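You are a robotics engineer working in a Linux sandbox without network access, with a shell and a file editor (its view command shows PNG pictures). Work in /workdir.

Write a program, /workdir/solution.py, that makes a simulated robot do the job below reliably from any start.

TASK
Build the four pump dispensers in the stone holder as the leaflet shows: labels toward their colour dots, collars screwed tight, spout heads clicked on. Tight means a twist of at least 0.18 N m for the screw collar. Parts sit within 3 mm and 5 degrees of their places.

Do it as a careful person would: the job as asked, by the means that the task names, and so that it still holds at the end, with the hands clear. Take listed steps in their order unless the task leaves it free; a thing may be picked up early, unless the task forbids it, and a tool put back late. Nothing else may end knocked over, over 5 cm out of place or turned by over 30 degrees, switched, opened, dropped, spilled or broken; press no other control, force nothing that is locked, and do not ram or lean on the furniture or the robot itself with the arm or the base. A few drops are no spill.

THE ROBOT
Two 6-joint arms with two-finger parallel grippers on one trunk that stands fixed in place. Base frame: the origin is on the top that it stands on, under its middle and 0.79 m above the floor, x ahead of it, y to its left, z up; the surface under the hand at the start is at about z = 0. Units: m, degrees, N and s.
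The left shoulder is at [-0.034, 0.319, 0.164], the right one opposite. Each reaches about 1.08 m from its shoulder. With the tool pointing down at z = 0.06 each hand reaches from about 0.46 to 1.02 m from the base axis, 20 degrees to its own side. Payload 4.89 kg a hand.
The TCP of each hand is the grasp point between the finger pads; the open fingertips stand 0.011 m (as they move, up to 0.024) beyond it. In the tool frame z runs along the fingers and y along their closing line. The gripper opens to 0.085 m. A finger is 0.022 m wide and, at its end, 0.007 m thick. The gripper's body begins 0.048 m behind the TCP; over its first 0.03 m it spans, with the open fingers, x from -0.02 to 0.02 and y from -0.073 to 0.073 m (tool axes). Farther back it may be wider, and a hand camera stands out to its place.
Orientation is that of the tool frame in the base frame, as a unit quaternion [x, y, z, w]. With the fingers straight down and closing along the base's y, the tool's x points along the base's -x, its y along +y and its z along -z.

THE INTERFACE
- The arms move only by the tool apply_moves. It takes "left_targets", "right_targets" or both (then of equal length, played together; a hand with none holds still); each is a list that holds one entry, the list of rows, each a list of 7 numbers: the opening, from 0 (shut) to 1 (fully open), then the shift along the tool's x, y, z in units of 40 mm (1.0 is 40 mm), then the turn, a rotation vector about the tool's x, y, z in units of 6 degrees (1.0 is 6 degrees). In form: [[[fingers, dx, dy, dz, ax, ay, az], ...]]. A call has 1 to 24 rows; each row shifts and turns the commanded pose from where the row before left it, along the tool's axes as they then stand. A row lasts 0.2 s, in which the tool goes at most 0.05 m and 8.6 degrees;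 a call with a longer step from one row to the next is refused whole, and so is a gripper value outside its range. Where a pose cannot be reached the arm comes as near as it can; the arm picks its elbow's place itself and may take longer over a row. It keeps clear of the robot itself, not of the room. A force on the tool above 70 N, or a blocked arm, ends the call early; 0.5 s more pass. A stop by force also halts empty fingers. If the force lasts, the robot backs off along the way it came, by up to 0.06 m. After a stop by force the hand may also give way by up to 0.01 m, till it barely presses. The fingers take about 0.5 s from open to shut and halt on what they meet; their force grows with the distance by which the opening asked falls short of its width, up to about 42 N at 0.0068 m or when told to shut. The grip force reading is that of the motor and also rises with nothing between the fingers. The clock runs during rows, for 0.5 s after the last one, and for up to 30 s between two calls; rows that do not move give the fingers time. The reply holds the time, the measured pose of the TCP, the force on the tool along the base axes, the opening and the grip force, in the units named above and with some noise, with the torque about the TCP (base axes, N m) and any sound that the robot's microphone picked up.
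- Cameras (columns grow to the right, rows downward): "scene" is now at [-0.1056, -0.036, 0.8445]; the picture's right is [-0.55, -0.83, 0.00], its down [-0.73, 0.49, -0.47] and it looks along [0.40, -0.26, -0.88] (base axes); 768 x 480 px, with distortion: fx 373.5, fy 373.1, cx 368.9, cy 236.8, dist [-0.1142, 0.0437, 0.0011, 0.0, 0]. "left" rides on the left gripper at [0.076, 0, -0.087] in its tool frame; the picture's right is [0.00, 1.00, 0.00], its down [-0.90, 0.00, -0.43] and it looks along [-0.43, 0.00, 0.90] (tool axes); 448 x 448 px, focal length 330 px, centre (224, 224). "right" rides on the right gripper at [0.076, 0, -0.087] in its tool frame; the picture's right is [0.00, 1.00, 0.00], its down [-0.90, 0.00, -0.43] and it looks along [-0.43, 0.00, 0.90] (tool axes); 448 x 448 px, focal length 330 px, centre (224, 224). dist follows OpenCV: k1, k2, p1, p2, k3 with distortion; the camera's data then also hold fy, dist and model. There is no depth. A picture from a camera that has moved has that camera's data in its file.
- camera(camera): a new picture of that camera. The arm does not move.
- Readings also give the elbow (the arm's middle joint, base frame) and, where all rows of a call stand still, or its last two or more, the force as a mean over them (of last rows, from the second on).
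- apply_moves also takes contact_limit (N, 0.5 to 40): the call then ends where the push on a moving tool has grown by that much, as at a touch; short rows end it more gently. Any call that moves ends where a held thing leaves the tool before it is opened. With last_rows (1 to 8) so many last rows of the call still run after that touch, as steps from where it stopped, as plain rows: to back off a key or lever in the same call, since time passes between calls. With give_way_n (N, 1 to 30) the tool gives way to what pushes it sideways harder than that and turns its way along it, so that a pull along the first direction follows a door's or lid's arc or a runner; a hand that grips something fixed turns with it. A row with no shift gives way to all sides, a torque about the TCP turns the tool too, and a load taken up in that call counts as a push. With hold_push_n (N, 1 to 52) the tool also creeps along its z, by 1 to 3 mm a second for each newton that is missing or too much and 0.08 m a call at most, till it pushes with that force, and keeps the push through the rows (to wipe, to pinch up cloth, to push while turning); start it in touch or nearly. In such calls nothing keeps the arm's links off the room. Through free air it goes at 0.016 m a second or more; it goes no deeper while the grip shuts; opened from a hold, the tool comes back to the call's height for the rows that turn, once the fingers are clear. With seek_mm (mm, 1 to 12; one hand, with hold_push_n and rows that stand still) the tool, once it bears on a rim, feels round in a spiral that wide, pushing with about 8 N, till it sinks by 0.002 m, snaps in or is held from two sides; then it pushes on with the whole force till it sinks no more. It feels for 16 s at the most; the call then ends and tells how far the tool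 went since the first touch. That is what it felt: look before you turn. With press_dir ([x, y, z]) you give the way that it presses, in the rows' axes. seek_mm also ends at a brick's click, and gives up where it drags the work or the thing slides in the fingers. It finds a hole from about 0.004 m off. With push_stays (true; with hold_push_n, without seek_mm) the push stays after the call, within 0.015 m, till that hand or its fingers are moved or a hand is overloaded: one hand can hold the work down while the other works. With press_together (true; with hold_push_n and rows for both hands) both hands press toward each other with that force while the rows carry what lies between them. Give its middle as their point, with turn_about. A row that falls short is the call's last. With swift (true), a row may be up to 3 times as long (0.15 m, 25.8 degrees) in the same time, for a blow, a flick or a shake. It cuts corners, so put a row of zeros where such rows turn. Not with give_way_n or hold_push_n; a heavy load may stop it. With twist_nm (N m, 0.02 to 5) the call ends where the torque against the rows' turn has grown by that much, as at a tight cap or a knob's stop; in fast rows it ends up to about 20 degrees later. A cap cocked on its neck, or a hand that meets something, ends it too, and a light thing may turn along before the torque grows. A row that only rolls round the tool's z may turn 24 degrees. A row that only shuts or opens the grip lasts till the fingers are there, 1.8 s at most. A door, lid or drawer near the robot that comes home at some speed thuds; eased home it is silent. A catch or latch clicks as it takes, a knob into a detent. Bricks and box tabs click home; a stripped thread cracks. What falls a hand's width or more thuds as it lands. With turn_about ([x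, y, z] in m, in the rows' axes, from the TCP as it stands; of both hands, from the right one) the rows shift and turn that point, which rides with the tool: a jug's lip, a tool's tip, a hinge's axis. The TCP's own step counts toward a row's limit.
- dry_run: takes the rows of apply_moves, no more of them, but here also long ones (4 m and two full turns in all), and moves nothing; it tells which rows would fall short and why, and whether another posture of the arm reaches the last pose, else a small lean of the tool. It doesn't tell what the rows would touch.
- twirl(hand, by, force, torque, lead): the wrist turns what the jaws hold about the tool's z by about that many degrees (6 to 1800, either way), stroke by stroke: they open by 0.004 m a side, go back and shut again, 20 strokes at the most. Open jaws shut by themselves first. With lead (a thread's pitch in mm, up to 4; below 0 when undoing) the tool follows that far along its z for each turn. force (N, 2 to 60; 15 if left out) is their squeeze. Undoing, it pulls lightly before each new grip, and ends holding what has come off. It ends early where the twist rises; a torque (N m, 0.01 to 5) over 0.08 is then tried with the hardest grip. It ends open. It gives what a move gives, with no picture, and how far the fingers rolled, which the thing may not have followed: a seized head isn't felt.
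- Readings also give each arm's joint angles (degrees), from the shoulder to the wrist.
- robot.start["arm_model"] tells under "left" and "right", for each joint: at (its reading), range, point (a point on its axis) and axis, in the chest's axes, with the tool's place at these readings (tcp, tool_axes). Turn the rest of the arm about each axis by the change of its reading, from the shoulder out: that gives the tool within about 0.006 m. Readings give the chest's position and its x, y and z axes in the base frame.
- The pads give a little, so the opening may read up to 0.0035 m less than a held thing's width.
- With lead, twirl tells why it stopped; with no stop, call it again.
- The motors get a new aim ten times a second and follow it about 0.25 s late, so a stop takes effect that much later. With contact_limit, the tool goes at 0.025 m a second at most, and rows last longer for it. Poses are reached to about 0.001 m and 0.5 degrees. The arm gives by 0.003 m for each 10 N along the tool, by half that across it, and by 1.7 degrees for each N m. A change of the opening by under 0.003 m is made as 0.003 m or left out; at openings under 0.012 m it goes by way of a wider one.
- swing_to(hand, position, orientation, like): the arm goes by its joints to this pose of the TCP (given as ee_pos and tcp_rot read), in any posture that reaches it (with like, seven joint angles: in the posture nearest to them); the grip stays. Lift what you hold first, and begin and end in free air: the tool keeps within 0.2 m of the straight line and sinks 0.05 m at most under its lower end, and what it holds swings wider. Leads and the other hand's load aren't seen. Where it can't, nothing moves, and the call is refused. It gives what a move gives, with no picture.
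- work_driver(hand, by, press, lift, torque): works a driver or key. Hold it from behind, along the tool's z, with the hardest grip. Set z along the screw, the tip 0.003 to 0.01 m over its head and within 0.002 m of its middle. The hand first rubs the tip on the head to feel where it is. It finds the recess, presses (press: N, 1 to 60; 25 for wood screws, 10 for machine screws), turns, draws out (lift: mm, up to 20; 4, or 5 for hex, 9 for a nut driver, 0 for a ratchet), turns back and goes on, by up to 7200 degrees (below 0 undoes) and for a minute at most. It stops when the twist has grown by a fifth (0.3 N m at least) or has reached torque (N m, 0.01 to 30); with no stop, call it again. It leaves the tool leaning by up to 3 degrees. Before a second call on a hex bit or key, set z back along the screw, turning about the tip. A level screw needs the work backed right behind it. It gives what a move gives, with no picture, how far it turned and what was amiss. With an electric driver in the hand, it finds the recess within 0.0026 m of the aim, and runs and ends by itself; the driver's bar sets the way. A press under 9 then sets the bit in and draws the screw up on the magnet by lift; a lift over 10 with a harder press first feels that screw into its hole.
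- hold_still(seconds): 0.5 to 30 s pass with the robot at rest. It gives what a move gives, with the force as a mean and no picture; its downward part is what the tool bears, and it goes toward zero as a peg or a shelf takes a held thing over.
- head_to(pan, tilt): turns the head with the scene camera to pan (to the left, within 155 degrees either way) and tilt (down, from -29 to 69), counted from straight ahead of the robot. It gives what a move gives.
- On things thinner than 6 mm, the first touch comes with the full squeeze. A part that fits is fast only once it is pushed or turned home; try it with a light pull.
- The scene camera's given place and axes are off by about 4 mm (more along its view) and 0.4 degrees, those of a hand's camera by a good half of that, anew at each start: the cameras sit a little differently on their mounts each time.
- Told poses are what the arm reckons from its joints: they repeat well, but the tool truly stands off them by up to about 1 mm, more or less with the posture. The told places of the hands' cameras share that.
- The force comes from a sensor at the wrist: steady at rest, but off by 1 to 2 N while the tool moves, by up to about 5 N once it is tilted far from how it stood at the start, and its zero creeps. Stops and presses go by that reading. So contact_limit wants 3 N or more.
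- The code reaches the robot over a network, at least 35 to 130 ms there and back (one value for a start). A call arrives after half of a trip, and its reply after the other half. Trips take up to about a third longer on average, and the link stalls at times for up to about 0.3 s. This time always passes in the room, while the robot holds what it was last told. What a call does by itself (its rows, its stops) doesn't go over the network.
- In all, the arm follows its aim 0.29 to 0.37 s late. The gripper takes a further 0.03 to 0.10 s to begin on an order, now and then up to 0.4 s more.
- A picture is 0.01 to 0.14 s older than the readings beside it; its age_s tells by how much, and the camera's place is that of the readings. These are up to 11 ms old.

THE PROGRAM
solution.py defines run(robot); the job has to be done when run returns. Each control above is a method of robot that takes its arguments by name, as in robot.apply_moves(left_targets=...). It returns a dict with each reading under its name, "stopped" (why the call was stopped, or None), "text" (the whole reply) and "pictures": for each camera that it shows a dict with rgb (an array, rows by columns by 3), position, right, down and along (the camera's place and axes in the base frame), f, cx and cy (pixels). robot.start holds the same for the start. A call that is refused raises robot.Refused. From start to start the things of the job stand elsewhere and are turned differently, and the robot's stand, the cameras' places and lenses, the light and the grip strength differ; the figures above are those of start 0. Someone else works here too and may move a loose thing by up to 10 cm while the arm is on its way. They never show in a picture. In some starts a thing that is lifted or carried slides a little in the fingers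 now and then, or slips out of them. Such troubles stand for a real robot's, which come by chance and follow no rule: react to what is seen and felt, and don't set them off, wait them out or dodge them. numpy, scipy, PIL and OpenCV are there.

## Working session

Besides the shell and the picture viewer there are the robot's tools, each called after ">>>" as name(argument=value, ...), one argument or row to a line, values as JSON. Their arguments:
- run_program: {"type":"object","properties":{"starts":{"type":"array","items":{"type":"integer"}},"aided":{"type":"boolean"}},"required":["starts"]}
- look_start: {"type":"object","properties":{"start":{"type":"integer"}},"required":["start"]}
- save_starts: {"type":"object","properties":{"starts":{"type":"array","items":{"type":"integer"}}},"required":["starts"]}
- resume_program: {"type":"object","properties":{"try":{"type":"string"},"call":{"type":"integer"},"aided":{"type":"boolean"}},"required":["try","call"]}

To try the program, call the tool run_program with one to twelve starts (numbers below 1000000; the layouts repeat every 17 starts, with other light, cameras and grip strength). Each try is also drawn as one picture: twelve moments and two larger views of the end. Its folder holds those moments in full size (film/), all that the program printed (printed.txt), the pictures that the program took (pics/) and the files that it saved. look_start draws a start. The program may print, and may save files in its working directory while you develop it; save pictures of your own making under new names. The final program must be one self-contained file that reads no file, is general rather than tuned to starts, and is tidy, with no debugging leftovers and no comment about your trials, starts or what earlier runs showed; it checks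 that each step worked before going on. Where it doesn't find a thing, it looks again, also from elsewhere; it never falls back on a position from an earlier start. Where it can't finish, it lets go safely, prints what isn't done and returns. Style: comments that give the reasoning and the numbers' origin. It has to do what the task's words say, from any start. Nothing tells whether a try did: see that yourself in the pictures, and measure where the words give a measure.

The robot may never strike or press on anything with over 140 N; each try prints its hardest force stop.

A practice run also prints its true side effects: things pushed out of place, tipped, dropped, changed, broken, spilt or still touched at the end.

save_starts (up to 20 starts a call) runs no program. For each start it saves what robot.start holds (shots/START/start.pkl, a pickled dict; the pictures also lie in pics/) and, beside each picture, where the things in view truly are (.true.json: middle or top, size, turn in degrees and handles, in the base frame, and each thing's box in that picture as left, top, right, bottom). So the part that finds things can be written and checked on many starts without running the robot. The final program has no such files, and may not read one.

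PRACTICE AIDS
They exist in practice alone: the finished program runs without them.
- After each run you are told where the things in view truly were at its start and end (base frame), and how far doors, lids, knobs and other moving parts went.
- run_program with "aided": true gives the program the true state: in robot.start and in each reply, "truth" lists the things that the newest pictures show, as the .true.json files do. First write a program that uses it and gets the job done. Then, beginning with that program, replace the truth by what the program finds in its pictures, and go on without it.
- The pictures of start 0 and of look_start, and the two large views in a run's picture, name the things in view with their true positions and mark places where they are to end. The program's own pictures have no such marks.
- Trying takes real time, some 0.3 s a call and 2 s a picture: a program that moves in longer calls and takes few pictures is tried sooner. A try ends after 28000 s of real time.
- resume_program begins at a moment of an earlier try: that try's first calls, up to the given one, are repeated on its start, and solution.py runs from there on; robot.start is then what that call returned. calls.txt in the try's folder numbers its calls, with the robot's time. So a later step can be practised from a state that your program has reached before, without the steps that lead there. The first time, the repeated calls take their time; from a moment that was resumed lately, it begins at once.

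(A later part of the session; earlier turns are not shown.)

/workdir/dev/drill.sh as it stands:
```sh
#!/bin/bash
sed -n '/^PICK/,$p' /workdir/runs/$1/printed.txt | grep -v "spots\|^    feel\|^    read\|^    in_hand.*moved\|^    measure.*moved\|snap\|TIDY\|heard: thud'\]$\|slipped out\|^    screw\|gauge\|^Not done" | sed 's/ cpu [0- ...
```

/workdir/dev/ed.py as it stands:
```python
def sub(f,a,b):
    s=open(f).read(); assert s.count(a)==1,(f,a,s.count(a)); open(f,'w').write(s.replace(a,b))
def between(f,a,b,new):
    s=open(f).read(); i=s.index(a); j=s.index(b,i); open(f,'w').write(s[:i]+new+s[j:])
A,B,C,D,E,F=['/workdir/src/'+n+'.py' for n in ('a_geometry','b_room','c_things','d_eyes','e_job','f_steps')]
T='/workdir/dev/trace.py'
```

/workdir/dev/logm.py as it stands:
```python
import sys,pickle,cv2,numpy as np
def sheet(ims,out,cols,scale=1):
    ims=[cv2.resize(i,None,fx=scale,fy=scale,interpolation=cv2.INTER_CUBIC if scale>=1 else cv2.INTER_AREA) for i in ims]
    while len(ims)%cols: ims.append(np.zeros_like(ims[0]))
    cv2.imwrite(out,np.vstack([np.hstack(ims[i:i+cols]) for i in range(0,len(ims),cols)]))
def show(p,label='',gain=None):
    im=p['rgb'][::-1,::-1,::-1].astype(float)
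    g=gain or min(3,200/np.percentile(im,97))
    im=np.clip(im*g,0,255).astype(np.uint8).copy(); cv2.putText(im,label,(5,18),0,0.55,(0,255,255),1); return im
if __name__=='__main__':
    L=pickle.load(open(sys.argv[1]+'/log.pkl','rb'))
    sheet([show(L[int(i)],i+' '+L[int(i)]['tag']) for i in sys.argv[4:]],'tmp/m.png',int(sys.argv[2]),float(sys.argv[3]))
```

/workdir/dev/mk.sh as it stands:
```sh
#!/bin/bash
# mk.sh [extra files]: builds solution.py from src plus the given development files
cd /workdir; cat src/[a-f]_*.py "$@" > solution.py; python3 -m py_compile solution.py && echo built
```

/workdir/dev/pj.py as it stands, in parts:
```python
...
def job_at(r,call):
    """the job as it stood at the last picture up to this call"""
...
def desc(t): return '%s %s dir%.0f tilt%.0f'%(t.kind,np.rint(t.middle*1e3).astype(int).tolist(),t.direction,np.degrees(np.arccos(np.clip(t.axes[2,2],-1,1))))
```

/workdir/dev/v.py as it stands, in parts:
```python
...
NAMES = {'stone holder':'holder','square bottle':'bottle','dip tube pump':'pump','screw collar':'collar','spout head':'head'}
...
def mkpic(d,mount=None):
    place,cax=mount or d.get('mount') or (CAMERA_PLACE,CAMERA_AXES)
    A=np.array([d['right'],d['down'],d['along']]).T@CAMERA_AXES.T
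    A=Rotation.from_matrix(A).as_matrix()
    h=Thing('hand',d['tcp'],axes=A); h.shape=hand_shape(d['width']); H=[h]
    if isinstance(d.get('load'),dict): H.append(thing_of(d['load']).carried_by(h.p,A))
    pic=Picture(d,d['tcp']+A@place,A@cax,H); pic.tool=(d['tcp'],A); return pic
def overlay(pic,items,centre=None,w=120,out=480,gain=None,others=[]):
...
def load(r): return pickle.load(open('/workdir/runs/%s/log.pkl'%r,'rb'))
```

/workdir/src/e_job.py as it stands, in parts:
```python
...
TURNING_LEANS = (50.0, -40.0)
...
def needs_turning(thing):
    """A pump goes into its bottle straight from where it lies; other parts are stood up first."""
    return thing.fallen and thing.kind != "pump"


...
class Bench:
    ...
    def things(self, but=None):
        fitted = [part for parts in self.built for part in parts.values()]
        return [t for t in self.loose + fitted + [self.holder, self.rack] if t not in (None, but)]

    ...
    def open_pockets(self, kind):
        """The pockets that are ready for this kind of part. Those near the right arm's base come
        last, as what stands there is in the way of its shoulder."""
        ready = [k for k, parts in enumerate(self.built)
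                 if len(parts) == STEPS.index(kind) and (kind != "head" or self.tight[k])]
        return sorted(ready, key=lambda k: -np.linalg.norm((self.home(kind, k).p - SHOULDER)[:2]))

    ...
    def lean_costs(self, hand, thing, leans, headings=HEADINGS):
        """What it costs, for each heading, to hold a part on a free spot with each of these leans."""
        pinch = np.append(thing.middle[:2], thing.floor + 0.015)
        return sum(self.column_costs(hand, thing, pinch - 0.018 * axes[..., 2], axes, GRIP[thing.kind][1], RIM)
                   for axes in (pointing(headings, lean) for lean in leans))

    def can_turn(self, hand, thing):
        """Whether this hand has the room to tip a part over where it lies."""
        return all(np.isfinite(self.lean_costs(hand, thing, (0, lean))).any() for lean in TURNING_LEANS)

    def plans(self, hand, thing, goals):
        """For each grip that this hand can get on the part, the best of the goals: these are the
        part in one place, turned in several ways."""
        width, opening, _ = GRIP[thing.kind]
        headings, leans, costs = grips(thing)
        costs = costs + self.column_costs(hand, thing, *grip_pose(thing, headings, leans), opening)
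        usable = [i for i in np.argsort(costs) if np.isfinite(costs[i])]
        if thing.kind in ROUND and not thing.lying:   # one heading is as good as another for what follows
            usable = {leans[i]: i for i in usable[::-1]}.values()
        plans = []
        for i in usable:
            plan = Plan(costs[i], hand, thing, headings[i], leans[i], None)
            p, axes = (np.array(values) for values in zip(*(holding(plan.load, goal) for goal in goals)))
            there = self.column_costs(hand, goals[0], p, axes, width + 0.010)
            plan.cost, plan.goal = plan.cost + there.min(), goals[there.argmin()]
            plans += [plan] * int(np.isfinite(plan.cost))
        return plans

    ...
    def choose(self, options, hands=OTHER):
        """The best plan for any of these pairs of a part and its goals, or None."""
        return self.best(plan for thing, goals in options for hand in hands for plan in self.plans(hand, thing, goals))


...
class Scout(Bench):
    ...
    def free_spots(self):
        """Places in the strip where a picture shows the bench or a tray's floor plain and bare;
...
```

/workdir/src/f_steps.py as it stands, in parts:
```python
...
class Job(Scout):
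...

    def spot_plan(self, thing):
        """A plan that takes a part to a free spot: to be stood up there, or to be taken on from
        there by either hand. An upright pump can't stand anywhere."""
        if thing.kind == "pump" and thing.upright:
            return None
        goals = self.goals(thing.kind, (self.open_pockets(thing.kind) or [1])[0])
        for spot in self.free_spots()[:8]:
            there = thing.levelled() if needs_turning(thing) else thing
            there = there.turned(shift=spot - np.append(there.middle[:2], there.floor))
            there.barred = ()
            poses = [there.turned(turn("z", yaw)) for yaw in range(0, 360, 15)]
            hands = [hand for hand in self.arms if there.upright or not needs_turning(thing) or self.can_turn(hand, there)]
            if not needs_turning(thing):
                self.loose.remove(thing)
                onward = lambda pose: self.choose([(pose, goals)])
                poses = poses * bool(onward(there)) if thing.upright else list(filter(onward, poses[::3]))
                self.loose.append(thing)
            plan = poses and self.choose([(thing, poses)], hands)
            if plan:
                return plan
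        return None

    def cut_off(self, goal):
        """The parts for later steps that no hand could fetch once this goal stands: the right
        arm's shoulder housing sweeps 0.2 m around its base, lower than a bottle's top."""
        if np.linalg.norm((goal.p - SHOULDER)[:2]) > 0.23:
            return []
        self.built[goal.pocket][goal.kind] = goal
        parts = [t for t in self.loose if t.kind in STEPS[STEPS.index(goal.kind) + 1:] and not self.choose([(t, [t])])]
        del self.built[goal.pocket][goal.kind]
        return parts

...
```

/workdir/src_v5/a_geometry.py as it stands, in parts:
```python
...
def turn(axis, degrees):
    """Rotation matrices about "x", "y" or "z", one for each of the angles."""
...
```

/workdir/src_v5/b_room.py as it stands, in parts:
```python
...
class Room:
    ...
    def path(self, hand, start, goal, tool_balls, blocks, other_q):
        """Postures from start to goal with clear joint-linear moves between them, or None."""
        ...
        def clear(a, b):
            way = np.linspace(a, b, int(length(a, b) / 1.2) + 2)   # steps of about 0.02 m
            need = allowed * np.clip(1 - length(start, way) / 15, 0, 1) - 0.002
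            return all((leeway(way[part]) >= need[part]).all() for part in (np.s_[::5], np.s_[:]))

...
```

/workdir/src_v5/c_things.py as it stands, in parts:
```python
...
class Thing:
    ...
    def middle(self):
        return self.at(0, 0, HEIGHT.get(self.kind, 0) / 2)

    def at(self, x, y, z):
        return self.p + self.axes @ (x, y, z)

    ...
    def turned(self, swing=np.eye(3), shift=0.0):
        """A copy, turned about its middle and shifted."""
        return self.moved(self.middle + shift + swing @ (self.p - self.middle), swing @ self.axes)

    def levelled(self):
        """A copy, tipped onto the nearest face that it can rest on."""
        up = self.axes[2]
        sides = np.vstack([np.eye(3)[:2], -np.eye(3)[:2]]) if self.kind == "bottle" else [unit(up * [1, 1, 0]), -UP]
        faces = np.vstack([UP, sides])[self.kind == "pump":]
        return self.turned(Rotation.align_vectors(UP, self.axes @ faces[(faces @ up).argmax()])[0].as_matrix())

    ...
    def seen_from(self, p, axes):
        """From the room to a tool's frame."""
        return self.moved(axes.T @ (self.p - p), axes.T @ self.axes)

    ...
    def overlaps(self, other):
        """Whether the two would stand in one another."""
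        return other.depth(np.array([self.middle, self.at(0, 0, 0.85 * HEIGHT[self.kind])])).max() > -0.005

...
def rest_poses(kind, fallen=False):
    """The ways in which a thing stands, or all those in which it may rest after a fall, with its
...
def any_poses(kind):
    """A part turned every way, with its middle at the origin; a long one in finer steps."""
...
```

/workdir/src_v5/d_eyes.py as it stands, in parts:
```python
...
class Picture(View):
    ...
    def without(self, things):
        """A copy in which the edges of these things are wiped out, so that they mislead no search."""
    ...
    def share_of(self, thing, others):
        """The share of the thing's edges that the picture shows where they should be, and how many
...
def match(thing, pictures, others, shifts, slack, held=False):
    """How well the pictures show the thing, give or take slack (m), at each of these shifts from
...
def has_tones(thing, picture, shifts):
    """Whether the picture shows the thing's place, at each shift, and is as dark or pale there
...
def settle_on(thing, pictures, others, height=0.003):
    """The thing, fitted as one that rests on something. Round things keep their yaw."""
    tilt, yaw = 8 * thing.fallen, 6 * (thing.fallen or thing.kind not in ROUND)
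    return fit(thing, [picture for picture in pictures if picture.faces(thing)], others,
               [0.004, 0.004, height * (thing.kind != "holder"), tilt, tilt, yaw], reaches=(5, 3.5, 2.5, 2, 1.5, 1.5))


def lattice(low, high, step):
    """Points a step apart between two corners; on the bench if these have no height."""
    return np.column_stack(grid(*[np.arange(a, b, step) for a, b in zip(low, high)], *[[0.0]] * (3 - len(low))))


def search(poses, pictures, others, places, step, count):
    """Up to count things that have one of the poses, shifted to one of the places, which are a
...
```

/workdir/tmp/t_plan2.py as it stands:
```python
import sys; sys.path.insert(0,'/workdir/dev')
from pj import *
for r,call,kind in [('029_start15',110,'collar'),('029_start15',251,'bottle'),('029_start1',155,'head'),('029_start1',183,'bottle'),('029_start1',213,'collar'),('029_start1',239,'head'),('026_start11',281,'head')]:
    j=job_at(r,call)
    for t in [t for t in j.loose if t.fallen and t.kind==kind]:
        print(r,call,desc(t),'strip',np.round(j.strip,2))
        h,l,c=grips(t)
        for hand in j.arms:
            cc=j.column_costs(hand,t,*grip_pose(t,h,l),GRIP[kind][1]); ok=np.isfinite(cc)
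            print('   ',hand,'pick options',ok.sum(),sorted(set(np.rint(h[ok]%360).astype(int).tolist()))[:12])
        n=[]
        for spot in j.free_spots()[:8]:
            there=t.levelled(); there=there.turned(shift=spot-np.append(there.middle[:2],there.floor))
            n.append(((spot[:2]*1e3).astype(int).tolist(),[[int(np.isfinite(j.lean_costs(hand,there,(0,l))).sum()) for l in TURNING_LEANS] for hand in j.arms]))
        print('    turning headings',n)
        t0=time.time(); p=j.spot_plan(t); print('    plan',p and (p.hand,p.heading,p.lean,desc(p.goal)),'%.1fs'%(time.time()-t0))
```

```bash
cd /workdir; export OMP_NUM_THREADS=1 OPENBLAS_NUM_THREADS=1; cat > tmp/t_hem.py <<'EOF'
import sys; sys.path.insert(0,'/workdir/dev')
from pj import *
j=job_at('026_start11',281)
t=[t for t in j.loose if t.fallen][0]
print(desc(t), t.seen_from(j.holder.p,j.holder.axes).middle*1e3)
for x in j.things(): print(desc(x), x.pocket)
ims=[overlay(mkpic(d),[(t,(0,255,0))],out=448) for d in j.L[j.i-2:j.i+1]]
sheet(ims,'tmp/m.png',3)
EOF
python3 tmp/t_hem.py
```

```text
collar [60, -715, 40] dir176 tilt50 [ 498.18 -202.04   40.12]
bottle [339, 72, 52] dir-175 tilt0 None
bottle [318, -17, 53] dir-120 tilt0 None
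bottle [420, -21, 54] dir-89 tilt0 None
pump [206, -493, 60] dir0 tilt0 None
pump [338, -493, 60] dir0 tilt0 None
pump [272, -493, 60] dir0 tilt0 None
pump [404, -493, 61] dir0 tilt0 None
collar [184, -379, 9] dir0 tilt0 None
collar [338, -435, 15] dir0 tilt0 None
collar [206, -435, 15] dir0 tilt0 None
head [199, -108, 10] dir-149 tilt0 None
head [243, -10, 16] dir-121 tilt0 None
collar [60, -715, 40] dir176 tilt50 None
head [226, 26, 16] dir-86 tilt0 None
bottle [160, -149, 46] dir-126 tilt0 None
head [199, -141, 11] dir44 tilt174 None
holder [295, -231, 16] dir-94 tilt0 None
rack [305, -493, 0] dir0 tilt0 None
```

View /workdir/tmp/m.png

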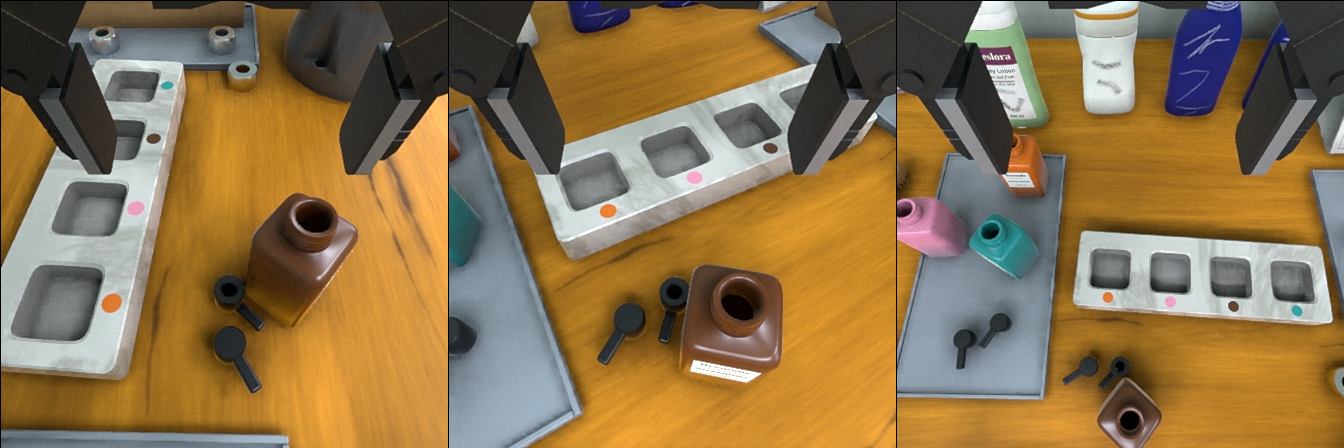

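```bash
cd /workdir; cat > tmp/e2.py <<'EOF'
import sys; sys.path.insert(0,'/workdir/dev')
from ed import *
between(E,'    def can_turn(self, hand, thing):','    def plans(self, hand, thing, goals):','''    def turning_room(self, hand, thing):
        """At how many headings this hand can lean far enough to tip a part over where it lies."""
        return min(np.isfinite(self.lean_costs(hand, thing, (0, lean))).sum() for lean in TURNING_LEANS)

''')
between(F,'    def spot_plan(self, thing):','    def cut_off(self, goal):','''    def on_spots(self, thing):
        """For each free spot, the part as it may be put down there, turned in several ways."""
        for spot in self.free_spots()[:12]:
            there = thing.turned(shift=spot - np.append(thing.middle[:2], thing.floor))
            there.barred = ()
            yield [there.turned(turn("z", yaw)) for yaw in range(0, 360, 15)]

    def turning_plan(self, thing):
        """A plan that takes a fallen part to a free spot with room to stand it up; five headings
        to choose from are plenty."""
        options = [(5 if poses[0].upright else min(self.turning_room(hand, poses[0]), 5), hand, poses)
                   for poses in self.on_spots(thing.levelled()) for hand in self.arms]
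        options.sort(key=lambda option: -option[0])
        return next(filter(None, (self.choose([(thing, poses)], [hand]) for room, hand, poses in options if room)), None)

    def spot_plan(self, thing):
        """A plan that takes a part to a free spot: to be stood up there, or to be taken on from
        there by either hand. An upright pump can't stand anywhere."""
        if (thing.kind == "pump" and thing.upright) or not self.choose([(thing, [thing])]):
            return None
        if needs_turning(thing):
            return self.turning_plan(thing)
        goals = self.goals(thing.kind, (self.open_pockets(thing.kind) or [1])[0])
        onward = lambda pose: self.choose([(pose, goals)])
        for poses in self.on_spots(thing):
            self.loose.remove(thing)
            poses = poses * bool(onward(poses[0])) if thing.upright else list(filter(onward, poses[::3]))
            self.loose.append(thing)
            plan = poses and self.choose([(thing, poses)])
            if plan:
                return plan
        return None

''')
EOF
python3 tmp/e2.py; dev/mk.sh dev/trace.py;  export OMP_NUM_THREADS=1 OPENBLAS_NUM_THREADS=1; python3 tmp/t_plan2.py | grep -v "turning head\|pick opt"
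```

```text
built
029_start15 110 collar [328, -383, 18] dir-15 tilt88 strip [-0.49  0.08]
    plan ('right', np.float64(165.08381628022767), np.float64(-0.0), 'collar [205, -30, 18] dir45 tilt90') 2.7s
029_start15 251 bottle [420, 47, 28] dir-90 tilt90 strip [-0.49  0.08]
    plan None 0.0s
029_start1 155 head [281, -90, 6] dir-92 tilt90 strip [-0.49  0.08]
    plan ('left', np.float64(88.41316378855896), np.float64(-0.0), 'head [205, -13, 13] dir-62 tilt90') 3.0s
029_start1 183 bottle [352, -171, 33] dir82 tilt76 strip [-0.49  0.08]
    plan ('left', np.float64(82.48989931151011), np.float64(-0.0), 'bottle [220, -13, 25] dir127 tilt90') 1.4s
029_start1 213 collar [400, -384, 9] dir0 tilt179 strip [-0.49  0.08]
    plan ('left', np.float64(120.29595154691319), np.float64(-15.0), 'collar [220, -13, 12] dir30 tilt180') 5.7s
029_start1 239 head [281, -90, 6] dir-92 tilt90 strip [-0.49  0.08]
    plan ('left', np.float64(88.41316378855896), np.float64(-0.0), 'head [220, -13, 13] dir-17 tilt90') 1.3s
029_start1 239 head [198, 91, 19] dir-103 tilt14 strip [-0.49  0.08]
    plan ('left', np.float64(77.38739549215043), np.float64(-0.0), 'head [220, -13, 13] dir44 tilt0') 0.9s
026_start11 281 head [199, -141, 11] dir44 tilt174 strip [-0.49  0.09]
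    plan None 0.0s
```

```bash
cd /workdir; dev/drill.sh 029_start15 | grep -n "EXAMINE\|DROP\|DRILL\|TRUE\|search" | head -70
```

```text
2:DROP #29 t90 head [227.5 -98.1 159.5] y-47
3:  search head pic[10] 14s 
6:  search head pic[11, 12] 18s 
8:  EXAMINE #40 t117 head [346.5 -89.3  14.5] y85 tilt97 -> head [350.7 -86.1  9.5] y126 tilt33 fallen True sc 0.63 ERR [-0.1 -2.4  4.3] -3 truetilt 32
9:  TRUE [([313, 120, 10], 0), ([197, -303, 10], 0), ([339, -77, 9], 32), ([270, -18, 16], 0)]
11:  search head pic[17, 18] 11s 
13:  EXAMINE #61 t179 head [ 370.6 -299.6  5.1] y116 -> head [ 370.5 -298.7  1.1] y116 tilt4 fallen True sc 0.89 ERR [0.  0.  1.7] -0
15:  search head pic[23, 24] 13s 
17:  EXAMINE #82 t233 head [205.6  45.  6.2] y41 -> head [205.4  44.4  6. ] y42 fallen False sc 0.83 ERR [ 0.1 -1.  0. ] 1
18:DRILL head ok #82 t233
20:DROP #96 t284 collar [ 353.8 -281.7  143.7] y-21
21:  search collar pic[28] 6s 
25:  search collar pic[29, 30] 8s 
27:  EXAMINE #107 t304 collar [ 316.9 -382.6  20.4] y-16 tilt89 -> collar [ 320.  -381.1  17.7] y-15 tilt88 fallen True sc 0.59 ERR [ 2.2 -2.3  3. ] truetilt 89
28:  TRUE [([206, -435, 15], 0), ([255, -445, 15], 0), ([416, -585, 9], 0), ([326, -381, 15], 89)]
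30:DRILL collar FAILED #110 t329
32:DROP #122 t355 head [320.8 -70.1 142. ] y149
33:  search head pic[35] 11s 
36:  search head pic[36, 37] 11s 
38:  EXAMINE #133 t379 head [301.7 -93.6  11.9] y-52 tilt91 -> False
39:  search head pic[38, 39] 7s 
40:  EXAMINE #137 t398 head [367.5 180.2  12.9] y-103 tilt89 -> False
41:  search head pic[35, 40] 29s 
43:  EXAMINE #139 t411 head [ 517.8 -727.  12.9] y19 tilt90 -> False
44:  search head pic[35, 40] 37s 
46:  search head pic[41, 42] 25s 
47:  EXAMINE #143 t448 head [ 215.3 -461.4  35.4] y-118 tilt35 -> False
48:  search head pic[43, 44, 45, 46, 47, 48, 49] 201s 
49:  search head pic[43, 44, 45, 46, 47, 48, 49] 155s 
50:  TRUE [([313, 120, 10], 0), ([197, -303, 10], 0), ([212, 38, 16], 0)]
51:  search head pic[50, 51, 52, 53, 54, 55, 56] 111s 
53:  search head pic[57, 58] 14s 
54:  EXAMINE #187 t655 head [450.8 -46.4  15.5] y-85 tilt99 -> False
55:  search head pic[50, 51, 52, 53, 54, 55, 56] 120s 
58:  search head pic[59, 60] 11s 
60:  EXAMINE #191 t691 head [315.7 -97.5  10.7] y-147 tilt91 -> False
61:  search head pic[61, 62] 10s 
62:  EXAMINE #195 t709 head [ 217.5 -155.  31.7] y-76 tilt45 -> False
63:  TRUE [([313, 120, 10], 0), ([197, -303, 10], 0), ([212, 38, 16], 0)]
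65:DRILL head FAILED #196 t721
67:DROP #209 t745 head [348.3  35.4 150.6] y102 tilt3
68:  search head pic[66] 7s 
71:  search head pic[67, 68] 11s 
73:  EXAMINE #220 t766 head [314.6 -96.3  12.4] y-150 tilt81 -> False
74:  search head pic[69, 70] 13s 
76:  EXAMINE #225 t789 head [348.8  11.6  23. ] y-119 tilt175 -> head [350.3  11.7  6. ] y63 fallen False sc 0.58 ERR [0.2 1.1 0. ] -177 truetilt 180
77:  TRUE [([359, 6, 16], 180), ([197, -303, 10], 0), ([212, 38, 16], 0)]
78:DRILL head ok #225 t789
80:DROP #237 t826 bottle [440.6 -78.4 153.1] y-28
81:  search bottle pic[74] 6s 
84:  search bottle pic[75, 76] 25s 
86:  EXAMINE #248 t846 bottle [419.7  2.5  24.8] y-90 tilt91 -> bottle [419.8  0.5  28. ] y-90 tilt90 fallen True sc 0.77 ERR [-0.4  0.  -0.1] 178 truetilt 90
87:  TRUE [([420, 47, 28], 90), ([343, 57, 53], 0), ([488, -22, 22], 90), ([343, -21, 53], 0)]
89:DRILL bottle FAILED #251 t878
91:DROP #263 t901 collar [ 221.6 -421.1  134.4] y0
92:  search collar pic[81] 8s 
94:  search collar pic[82, 83] 14s 
96:  EXAMINE #275 t928 collar [ 221.3 -420.6  4.7] y-0 tilt5 -> collar [ 222.5 -420.4  6. ] y-1 fallen False sc 0.82 ERR [-0.5 -0.4 -0.5]
97:  TRUE [([223, -420, 15], 0), ([255, -445, 15], 0), ([416, -585, 9], 0), ([326, -381, 15], 89)]
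98:DRILL collar ok #275 t928
100:DROP #288 t973 head [266.2 -43.5 148.9] y27
101:  search head pic[87] 20s 
105:  search head pic[88, 89] 19s 
107:  EXAMINE #299 t1007 head [266.1 -41.3  4.4] y23 tilt3 -> head [265.7 -41.6  6. ] y23 fallen False sc 0.84 ERR [-0.5  0.2  0. ] -0
108:  TRUE [([359, 6, 16], 180), ([197, -303, 10], 0), ([270, -51, 16], 0)]
109:DRILL head ok #299 t1007
```

```bash
cd /workdir; export OMP_NUM_THREADS=1 OPENBLAS_NUM_THREADS=1; cat > tmp/t_ex.py <<'EOF'
import sys; sys.path.insert(0,'/workdir/dev')
from pj import *
L=load('029_start15'); ims=[]
for idx,c in (((36,37),(305,-95,12)),((59,60),(305,-95,12)),((67,68),(305,-95,12)),((69,70),(350,11,16))):
    for i in idx:
        ims.append(overlay(mkpic(L[i]),[],np.array(c)/1e3,110,330))
    print([(x['centre'],x['tilt'],x['yaw']) for i in idx for x in L[i]['truth'] if x['name']=='spout head'])
sheet(ims,'tmp/m.png',4)
EOF
python3 tmp/t_ex.py
```

```text
[([0.313, 0.12, 0.01], 0, 135.0), ([0.197, -0.303, 0.01], 0, -66.0), ([0.212, 0.038, 0.016], 0, 41.0), ([0.31, -0.105, 0.019], 88, 126.0), ([0.313, 0.12, 0.01], 0, 135.0), ([0.197, -0.303, 0.01], 0, -66.0), ([0.212, 0.038, 0.016], 0, 41.0), ([0.31, -0.105, 0.019], 88, 126.0)]
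[([0.313, 0.12, 0.01], 0, 135.0), ([0.197, -0.303, 0.01], 0, -66.0), ([0.212, 0.038, 0.016], 0, 41.0), ([0.313, 0.12, 0.01], 0, 135.0), ([0.197, -0.303, 0.01], 0, -66.0), ([0.212, 0.038, 0.016], 0, 41.0)]
[([0.359, 0.006, 0.016], 180, -120.0), ([0.197, -0.303, 0.01], 0, -66.0), ([0.212, 0.038, 0.016], 0, 41.0), ([0.359, 0.006, 0.016], 180, -120.0), ([0.197, -0.303, 0.01], 0, -66.0), ([0.212, 0.038, 0.016], 0, 41.0)]
[([0.359, 0.006, 0.016], 180, -120.0), ([0.197, -0.303, 0.01], 0, -66.0), ([0.212, 0.038, 0.016], 0, 41.0), ([0.359, 0.006, 0.016], 180, -120.0), ([0.197, -0.303, 0.01], 0, -66.0), ([0.212, 0.038, 0.016], 0, 41.0)]
```

View /workdir/tmp/m.png

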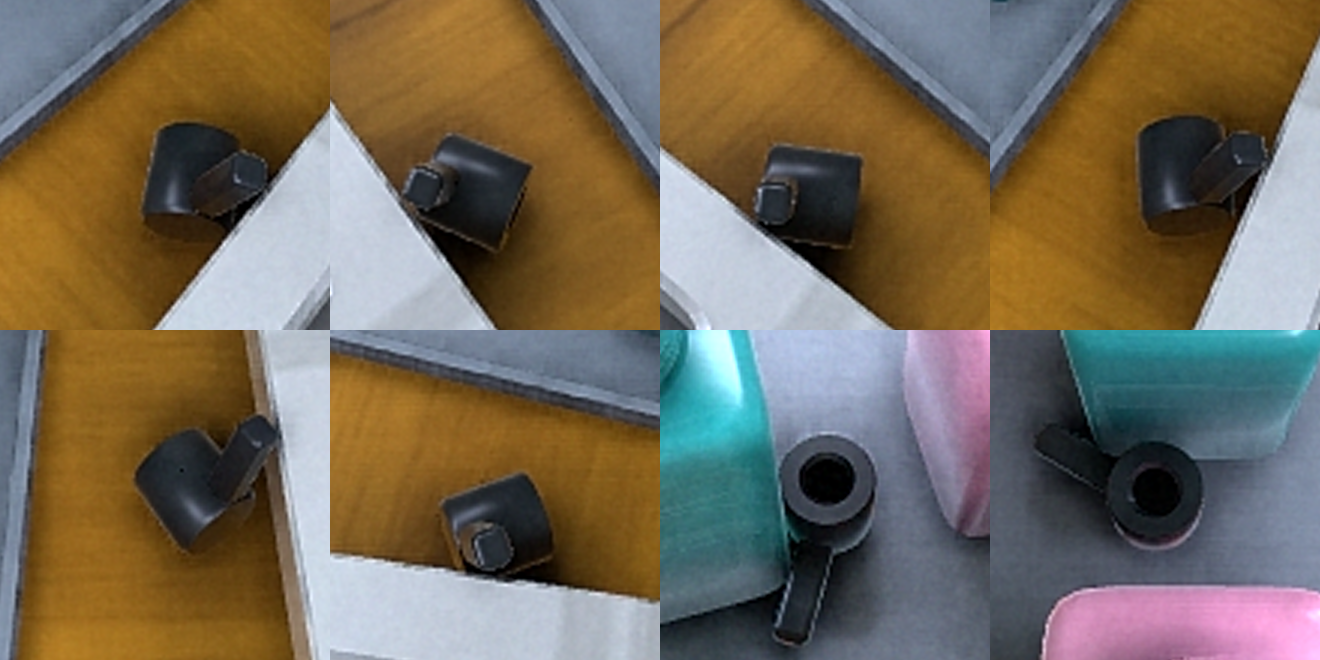

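```bash
cd /workdir; export OMP_NUM_THREADS=1 OPENBLAS_NUM_THREADS=1; cat > tmp/t_ex.py <<'EOF'
import sys; sys.path.insert(0,'/workdir/dev')
from pj import *
import v
L=load('029_start15'); ims=[]
fits=[]
so=v.settle_on
def spy(t,P,O,height=0.003):
    r=so(t,P,O,height); fits.append((t,r)); return r
v.settle_on=spy
for idx,c in (((36,37),(305,-95,12)),((59,60),(305,-95,12)),((67,68),(305,-95,12)),((69,70),(350,11,16))):
    P=[mkpic(L[i]) for i in idx]; O=things(L[idx[0]]); middle=np.array(c)/1e3; kind='head'
    poses = any_poses(kind) + [pose.turned(shift=-pose.middle) for pose in rest_poses(kind, fallen=True)]
    places = lattice(middle - [0.018, 0.018, 0.012], middle + [0.018, 0.018, 0.033], 0.003)
    fits.clear(); t0=time.time()
    r=search(poses,[p.without(O) for p in P],O,places,0.003,1)
    print(idx,[desc(t)+' %.2f'%t.score for t in r],'%.0fs'%(time.time()-t0))
    F=sorted([(k,a,b) for k,(a,b) in enumerate(fits) if b],key=lambda x:-x[2].score)
    for k,a,b in F[:5]: print('    ',k,desc(a),'->',desc(b),'spout',-b.axes[:,1],'%.2f'%b.score,[round(p.share_of(b,O)[0],2) for p in P],[bool(has_tones(b,p,np.zeros(3))) for p in P],[t.kind for t in O if b.overlaps(t)])
    for p in P: ims.append(overlay(p,[(F[0][2],(0,255,0))],middle,90,330,others=O))
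sheet(ims,'tmp/m.png',4)
EOF
python3 tmp/t_ex.py
```

```text
(36, 37) ['head [307, -102, 10] dir-144 tilt89 0.69'] 11s
     24 head [307, -102, 10] dir-144 tilt90 -> head [307, -102, 10] dir-144 tilt89 spout [ 0.05 -0.09 -0.99] 0.69 [np.float64(0.73), np.float64(0.64)] [True, True] []
     8 head [308, -101, 9] dir-148 tilt105 -> head [307, -102, 10] dir-144 tilt90 spout [ 0.02 -0.03 -1.  ] 0.65 [np.float64(0.64), np.float64(0.69)] [True, True] []
     2 head [308, -104, 15] dir-62 tilt101 -> head [309, -104, 16] dir-53 tilt111 spout [-0.79 -0.36 -0.5 ] 0.50 [np.float64(0.42), np.float64(0.6)] [True, True] []
     0 head [308, -101, 12] dir140 tilt79 -> head [309, -101, 13] dir141 tilt79 spout [-0.18  0.09 -0.98] 0.43 [np.float64(0.41), np.float64(0.48)] [True, True] []
     1 head [314, -110, 30] dir-80 tilt90 -> head [315, -110, 30] dir-72 tilt88 spout [-0.93 -0.3  -0.2 ] 0.40 [np.float64(0.26), np.float64(0.59)] [False, False] ['holder']
(59, 60) ['head [308, -101, 9] dir-145 tilt96 0.73'] 11s
     24 head [308, -101, 9] dir-145 tilt96 -> head [308, -101, 9] dir-145 tilt96 spout [ 0.1   0.04 -0.99] 0.73 [np.float64(0.7), np.float64(0.74)] [True, True] []
     0 head [308, -101, 12] dir-148 tilt105 -> head [308, -101, 9] dir-145 tilt96 spout [ 0.1   0.04 -0.99] 0.71 [np.float64(0.7), np.float64(0.71)] [True, True] []
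     2 head [308, -104, 12] dir-62 tilt101 -> head [309, -103, 13] dir-54 tilt110 spout [-0.25  0.24 -0.94] 0.51 [np.float64(0.78), np.float64(0.38)] [True, True] []
     22 head [308, -104, 12] dir-62 tilt101 -> head [309, -103, 14] dir-57 tilt109 spout [-0.69 -0.61  0.39] 0.50 [np.float64(0.64), np.float64(0.42)] [False, False] []
     8 head [308, -104, 12] dir-62 tilt101 -> head [309, -104, 15] dir-53 tilt113 spout [-0.81 -0.37 -0.44] 0.47 [np.float64(0.71), np.float64(0.39)] [False, True] []
(67, 68) ['head [307, -102, 9] dir-144 tilt91 0.76'] 12s
     24 head [308, -101, 12] dir-144 tilt100 -> head [307, -102, 9] dir-144 tilt91 spout [ 0.04 -0.02 -1.  ] 0.76 [np.float64(0.69), np.float64(0.89)] [True, True] []
     1 head [305, -101, 15] dir-148 tilt105 -> head [308, -101, 12] dir-144 tilt100 spout [ 0.17  0.08 -0.98] 0.64 [np.float64(0.63), np.float64(0.65)] [True, True] []
     5 head [308, -101, 12] dir35 tilt65 -> head [309, -100, 11] dir38 tilt72 spout [ 0.26  0.18 -0.95] 0.59 [np.float64(0.69), np.float64(0.52)] [True, True] []
     18 head [308, -104, 18] dir-42 tilt121 -> head [309, -104, 15] dir-54 tilt112 spout [ 0.1   0.5  -0.86] 0.55 [np.float64(0.44), np.float64(0.78)] [True, True] []
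     17 head [308, -104, 15] dir23 tilt96 -> head [308, -104, 15] dir35 tilt91 spout [-0.02 -0.01 -1.  ] 0.53 [np.float64(0.32), np.float64(0.77)] [True, True] []
(69, 70) ['head [349, 12, 18] dir62 tilt10 0.60'] 19s
     8 head [350, 11, 19] dir60 tilt0 -> head [349, 12, 18] dir62 tilt8 spout [ 0.87 -0.47 -0.13] 0.65 [np.float64(0.85), np.float64(0.63)] [True, True] []
     13 head [350, 11, 19] dir60 tilt0 -> head [349, 12, 18] dir62 tilt8 spout [ 0.87 -0.47 -0.13] 0.65 [np.float64(0.85), np.float64(0.63)] [True, True] []
     2 head [350, 14, 16] dir-130 tilt180 -> head [349, 12, 15] dir-119 tilt173 spout [ 0.88 -0.48  0.03] 0.63 [np.float64(0.67), np.float64(0.62)] [True, True] []
     24 head [349, 12, 18] dir62 tilt8 -> head [349, 12, 18] dir62 tilt10 spout [ 0.86 -0.47 -0.17] 0.60 [np.float64(0.83), np.float64(0.51)] [True, True] []
     21 head [350, 11, 13] dir75 tilt103 -> head [351, 10, 12] dir70 tilt96 spout [ 0.   -0.12 -0.99] 0.59 [np.float64(0.48), np.float64(0.77)] [True, True] []
```

View /workdir/tmp/m.png

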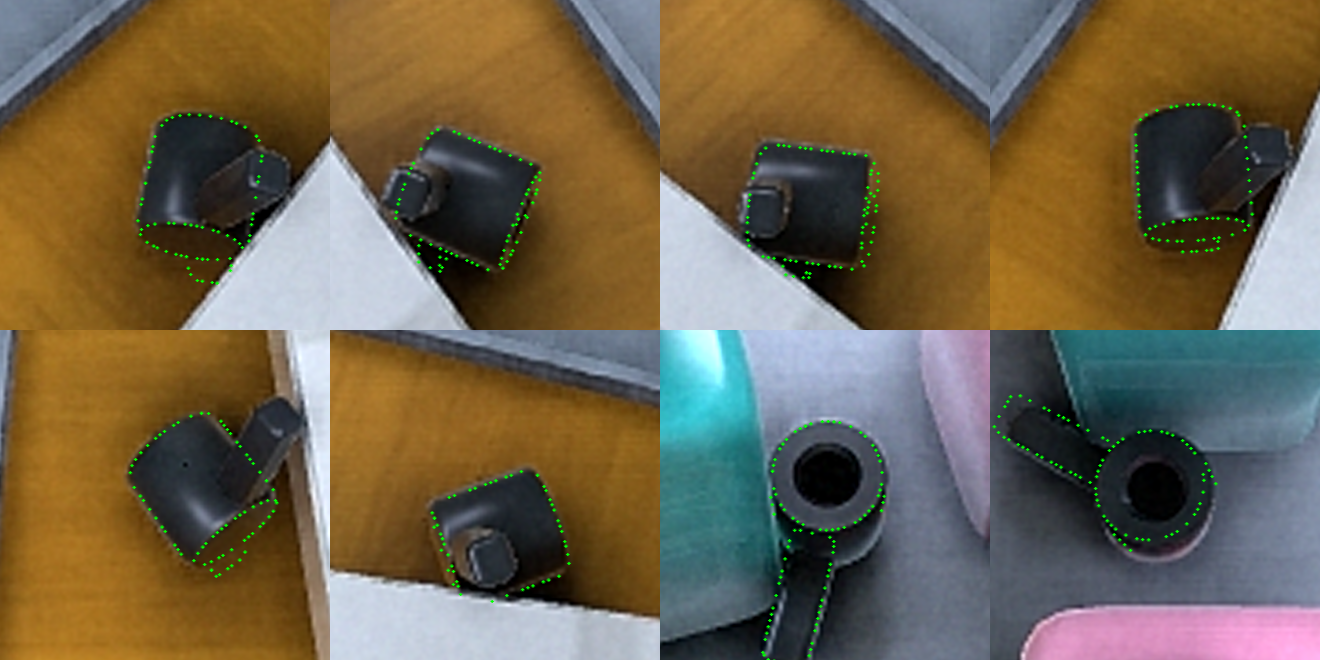

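```bash
cd /workdir; export OMP_NUM_THREADS=1 OPENBLAS_NUM_THREADS=1; cat > dev/excases.py <<'EOF'
import sys,re; sys.path.insert(0,'/workdir/dev')
from pj import *
def cases(r):
    L=load(r); out=[]; last=None
    for line in open('/workdir/runs/%s/printed.txt'%r):
        m=re.match(r'  search (\w+) pic\[(\d+), (\d+)\]',line)
        if m: last=(m[1],int(m[2]),int(m[3]))
        elif line.startswith('  search'): last=None
        if line.startswith('  EXAMINE') and last:
            kind,a,b=last; P=[mkpic(L[i]) for i in (a,b)]
            # both cameras stand 0.22 m from the target, which lies 14 degrees off the tool's z
            c=np.mean([p.p+0.22*p.tool[1]@turn('y',-14)[:,2] for p in P],0)
            T=[x for i in (a,b) for x in L[i]['truth'] if NAMES.get(x['name'])==kind and np.linalg.norm(np.array(x['centre'])-c)<0.04]
            out.append(dict(run=r,kind=kind,pics=[L[a],L[b]],idx=(a,b),middle=c,truth=min(T,key=lambda x:np.linalg.norm(np.array(x['centre'])-c)) if T else None,line=line.strip()))
    return out
if __name__=='__main__':
    C=[c for r in sys.argv[1:] for c in cases(r)]
    for k,c in enumerate(C): print(k,c['run'],c['kind'],c['idx'],np.rint(c['middle']*1e3),c['truth'] and (c['truth']['centre'],c['truth']['tilt']),'|',c['line'].split('->')[-1][:90])
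    pickle.dump(C,open('/workdir/tmp/excases.pkl','wb'))
EOF
python3 dev/excases.py 026_start10 026_start11 027_start10 028_start10 029_start1 029_start15
```

```text
0 026_start10 head (12, 13) [ 264. -134.   11.] ([0.261, -0.146, 0.01], 180) |  head [ 261.9 -135.1   20.1] y175 tilt175 fallen True sc 0.71 ERR [0.6 0.4 0.5] 4 truetilt
1 026_start10 head (20, 21) [362. -89.  10.] ([0.372, -0.095, 0.01], 180) |  head [361.5 -91.3  19.3] y-108 tilt176 fallen True sc 0.70 ERR [-0.5  1.2 -0.4] -2 trueti
2 026_start10 head (28, 29) [162.  -4.   4.] None |  False
3 026_start10 head (31, 32) [147.  24.  10.] ([0.139, 0.029, 0.01], 0) |  head [146.3  22.6  -0. ] y-132 fallen False sc 0.83 ERR [-0.1  0.3  0. ] -0
4 026_start10 head (39, 40) [200. 365.  10.] None |  False
5 026_start10 head (41, 42) [275. 210.   9.] ([0.265, 0.222, 0.01], 0) |  False
6 026_start10 head (43, 44) [ 149. -192.   39.] None |  False
7 026_start10 head (45, 46) [ 149. -210.   40.] None |  False
8 026_start10 collar (51, 52) [ 372. -326.    7.] ([0.372, -0.328, 0.015], 0) |  collar [ 372.6 -327.6    6. ] y52 fallen False sc 0.82 ERR [ 0.6  0.4 -0.5]
9 026_start10 head (63, 64) [247.  63.  11.] ([0.255, 0.063, 0.014], 90) |  head [249.4  50.9  16.2] y108 tilt90 fallen True sc 0.74 ERR [0.8 0.5 1.7] -7 truetilt 90
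10 026_start10 head (70, 71) [342. -60.   7.] ([0.348, -0.055, 0.01], 180) |  head [339.  -58.8  19.4] y-64 tilt177 fallen True sc 0.68 ERR [ 0.4  0.4 -0.4] 1 truetilt
11 026_start10 head (78, 79) [ 175. -104.    3.] ([0.139, -0.107, 0.01], 0) |  False
12 026_start10 head (81, 82) [ 149. -109.   10.] ([0.139, -0.107, 0.01], 0) |  head [ 148.5 -109.3    0. ] y-110 fallen False sc 0.91 ERR [0.  1.1 0. ] -1
13 026_start10 bottle (94, 95) [354.  65.  50.] ([0.352, 0.063, 0.053], 0) |  bottle [351.7  63.4   6. ] y86 fallen False sc 0.83 ERR [-0.3  0.4 -0.5] 180
14 026_start10 head (109, 110) [-66. 293.  11.] None |  False
15 026_start10 head (111, 112) [-98. 315.  11.] None |  False
16 026_start10 head (113, 114) [ 228. -178.   39.] ([0.226, -0.17, 0.042], 0) |  head [ 229.7 -180.    33.2] y-154 tilt4 fallen True sc 0.67 ERR [-0.1 -0.6  1. ] -1
17 026_start10 head (119, 120) [341. -61.   7.] ([0.334, -0.055, 0.01], 0) |  head [340.5 -62.7   0. ] y-139 fallen False sc 0.84 ERR [-0.1 -0.2  0. ] 0
18 026_start10 collar (125, 126) [ 241. -275.   11.] ([0.241, -0.278, 0.009], 180) |  collar [ 240.9 -277.8   17.9] y-0 tilt178 fallen True sc 0.93 ERR [-0.3  0.4  0.4] trueti
19 026_start10 collar (133, 134) [ 175. -108.    6.] ([0.176, -0.108, 0.009], 0) |  collar [ 176.3 -107.6    0. ] y-85 fallen False sc 0.77 ERR [ 0.3  0.4 -0.5]
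20 026_start11 head (12, 13) [243.  -9.  16.] ([0.235, -0.004, 0.016], 0) |  head [243.3  -9.6   6. ] y-121 fallen False sc 0.80 ERR [-0.3 -0.4  0. ] -0
21 026_start11 head (21, 22) [205. 266.  14.] None |  False
22 026_start11 collar (27, 28) [ 218. -553.   20.] None |  False
23 026_start11 collar (30, 31) [ 236. -741.   24.] None |  False
24 026_start11 collar (32, 33) [ 373. -545.   13.] ([0.37, -0.546, 0.013], 161) |  False
25 026_start11 head (54, 55) [227.  26.  14.] ([0.216, 0.026, 0.016], 0) |  head [226.1  26.3   6. ] y-86 fallen False sc 0.83 ERR [ 0.1 -0.4  0. ] -0
26 026_start11 bottle (67, 68) [ 412. -115.   28.] ([0.413, -0.116, 0.022], 90) |  bottle [422.8 -71.5  20.7] y78 tilt90 fallen True sc 0.73 ERR [ 0.2 -1.  -1. ] -179 truet
27 026_start11 bottle (74, 75) [ 159. -149.   48.] ([0.16, -0.149, 0.047], 0) |  bottle [ 160.  -149.2    0. ] y50 fallen False sc 0.72 ERR [-0.  -0.2 -0.5] -179
28 026_start11 head (81, 82) [ 201. -140.   16.] ([0.192, -0.134, 0.01], 180) |  head [ 199.  -140.    21.3] y44 tilt174 fallen True sc 0.82 ERR [0.1 0.1 0.5] -2 truetilt
29 026_start11 collar (88, 89) [ 372. -546.   14.] ([0.37, -0.546, 0.013], 161) |  False
30 026_start11 collar (90, 91) [ 282. -410.   13.] ([0.279, -0.411, 0.017], 8) |  collar [ 278.5 -409.8    8.8] y-84 tilt8 fallen True sc 0.87 ERR [-0.5 -0.   0.2] truetil
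31 029_start1 head (11, 12) [247. -31.  17.] ([0.239, -0.029, 0.016], 0) |  head [249.7 -31.    6. ] y-105 fallen False sc 0.85 ERR [1.1 0.6 0. ] -1
32 029_start1 collar (17, 18) [ 382. -379.    4.] ([0.381, -0.379, 0.009], 0) |  collar [ 380.7 -379.8    0. ] y-0 fallen False sc 0.80 ERR [-0.3 -0.8 -0.5]
33 029_start1 head (23, 24) [ 289. -142.    7.] ([0.282, -0.145, 0.01], 180) |  head [ 290.7 -140.2   17.4] y115 tilt177 fallen True sc 0.70 ERR [-0.1  0.1 -2.6] -2 true
34 029_start1 head (31, 32) [ 162. -114.    7.] ([0.175, -0.114, 0.01], 0) |  head [ 165.  -115.6    0. ] y96 fallen False sc 0.77 ERR [-0.1 -0.6  0. ] 0
35 029_start1 head (37, 38) [232. 265.   6.] None |  False
36 029_start1 head (39, 40) [282. -88.   6.] ([0.271, -0.089, 0.008], 90) |  head [281.6 -79.5   5.8] y-92 tilt90 fallen True sc 0.71 ERR [ 0.4 -0.3 -3.3] 4 truetilt 
37 029_start1 bottle (46, 47) [ 350. -153.   32.] ([0.351, -0.171, 0.032], 76) |  bottle [ 357.5 -126.2   21.6] y82 tilt76 fallen True sc 0.74 ERR [0.6 0.  0.7] 90 truetil
38 029_start1 collar (54, 55) [ 399. -386.    9.] ([0.4, -0.385, 0.009], 180) |  collar [ 400.2 -383.9   17.3] y0 tilt179 fallen True sc 0.87 ERR [ 0.   1.1 -0.2] truetil
39 029_start1 head (61, 62) [198.  88.  16.] ([0.193, 0.082, 0.016], 15) |  head [198.8  93.3   9.4] y-103 tilt14 fallen True sc 0.81 ERR [0.2 0.5 0.7] -0 truetilt 1
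40 029_start15 head (11, 12) [349. -80.  12.] ([0.339, -0.077, 0.009], 32) |  head [350.7 -86.1   9.5] y126 tilt33 fallen True sc 0.63 ERR [-0.1 -2.4  4.3] -3 truetilt
41 029_start15 head (17, 18) [ 369. -301.   14.] ([0.379, -0.295, 0.01], 0) |  head [ 370.5 -298.7    1.1] y116 tilt4 fallen True sc 0.89 ERR [0.  0.  1.7] -0
42 029_start15 head (23, 24) [204.  42.  15.] ([0.212, 0.038, 0.016], 0) |  head [205.4  44.4   6. ] y42 fallen False sc 0.83 ERR [ 0.1 -1.   0. ] 1
43 029_start15 collar (29, 30) [ 327. -385.   19.] ([0.326, -0.381, 0.015], 89) |  collar [ 320.  -381.1   17.7] y-15 tilt88 fallen True sc 0.59 ERR [ 2.2 -2.3  3. ] trueti
44 029_start15 head (36, 37) [ 309. -102.   10.] ([0.31, -0.105, 0.019], 88) |  False
45 029_start15 head (38, 39) [366. 171.  12.] None |  False
46 029_start15 head (35, 40) [307. -47. 147.] None |  False
47 029_start15 head (41, 42) [ 212. -464.   41.] None |  False
48 029_start15 head (57, 58) [453. -56.  13.] None |  False
49 029_start15 head (59, 60) [ 309. -103.    8.] None |  False
50 029_start15 head (61, 62) [ 220. -162.   37.] None |  False
51 029_start15 head (67, 68) [ 308. -102.   12.] None |  False
52 029_start15 head (69, 70) [348.  12.  11.] ([0.359, 0.006, 0.016], 180) |  head [350.3  11.7   6. ] y63 fallen False sc 0.58 ERR [0.2 1.1 0. ] -177 truetilt 180
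53 029_start15 bottle (75, 76) [420.  48.  22.] ([0.42, 0.047, 0.028], 90) |  bottle [419.8   0.5  28. ] y-90 tilt90 fallen True sc 0.77 ERR [-0.4  0.  -0.1] 178 truet
54 029_start15 collar (82, 83) [ 221. -420.   12.] ([0.223, -0.42, 0.015], 0) |  collar [ 222.5 -420.4    6. ] y-1 fallen False sc 0.82 ERR [-0.5 -0.4 -0.5]
55 029_start15 head (88, 89) [267. -42.  13.] ([0.27, -0.051, 0.016], 0) |  head [265.7 -41.6   6. ] y23 fallen False sc 0.84 ERR [-0.5  0.2  0. ] -0
```

```bash
cd /workdir; export OMP_NUM_THREADS=1 OPENBLAS_NUM_THREADS=1; cat > tmp/t_sp.py <<'EOF'
import sys; sys.path.insert(0,'/workdir/dev')
from pj import *
C=pickle.load(open('tmp/excases.pkl','rb')); ims=[]
P=[mkpic(d) for k in (44,49,51) for d in C[k]['pics']]; O=things(C[44]['pics'][0])
best=None
for roll in (-15,0,15):
    axes=turn('z',-144+90)@turn('x',90)@turn('z',180+roll)
    t=Thing('head',np.array([0.307,-0.102,0.010])-0.01*axes[:,2],axes=axes); t.fallen=True
    t=settle_on(t,P,O); t=settle_on(t,P,O); print(desc(t),-t.axes[:,1],t.score,[round(p.share_of(t,O)[0],2) for p in P])
    if not best or t.score>best.score: best=t
for p in P: ims.append(overlay(p,[(best,(0,255,0))],best.at(0,-0.01,0.01),70,440,others=O))
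sheet(ims,'tmp/m.png',3)
EOF
python3 tmp/t_sp.py
```

```text
head [307, -102, 9] dir-144 tilt89 [ 0.26 -0.32  0.91] 0.7603127000097721 [np.float64(0.83), np.float64(0.8), np.float64(0.86), np.float64(0.7), np.float64(0.73), np.float64(0.67)]
head [307, -102, 9] dir-144 tilt90 [-0.01  0.02  1.  ] 0.5873810385317539 [np.float64(0.64), np.float64(0.52), np.float64(0.57), np.float64(0.55), np.float64(0.66), np.float64(0.58)]
head [307, -102, 9] dir-144 tilt90 [-0.12  0.17  0.98] 0.5504221228368347 [np.float64(0.56), np.float64(0.44), np.float64(0.51), np.float64(0.65), np.float64(0.66), np.float64(0.49)]
```

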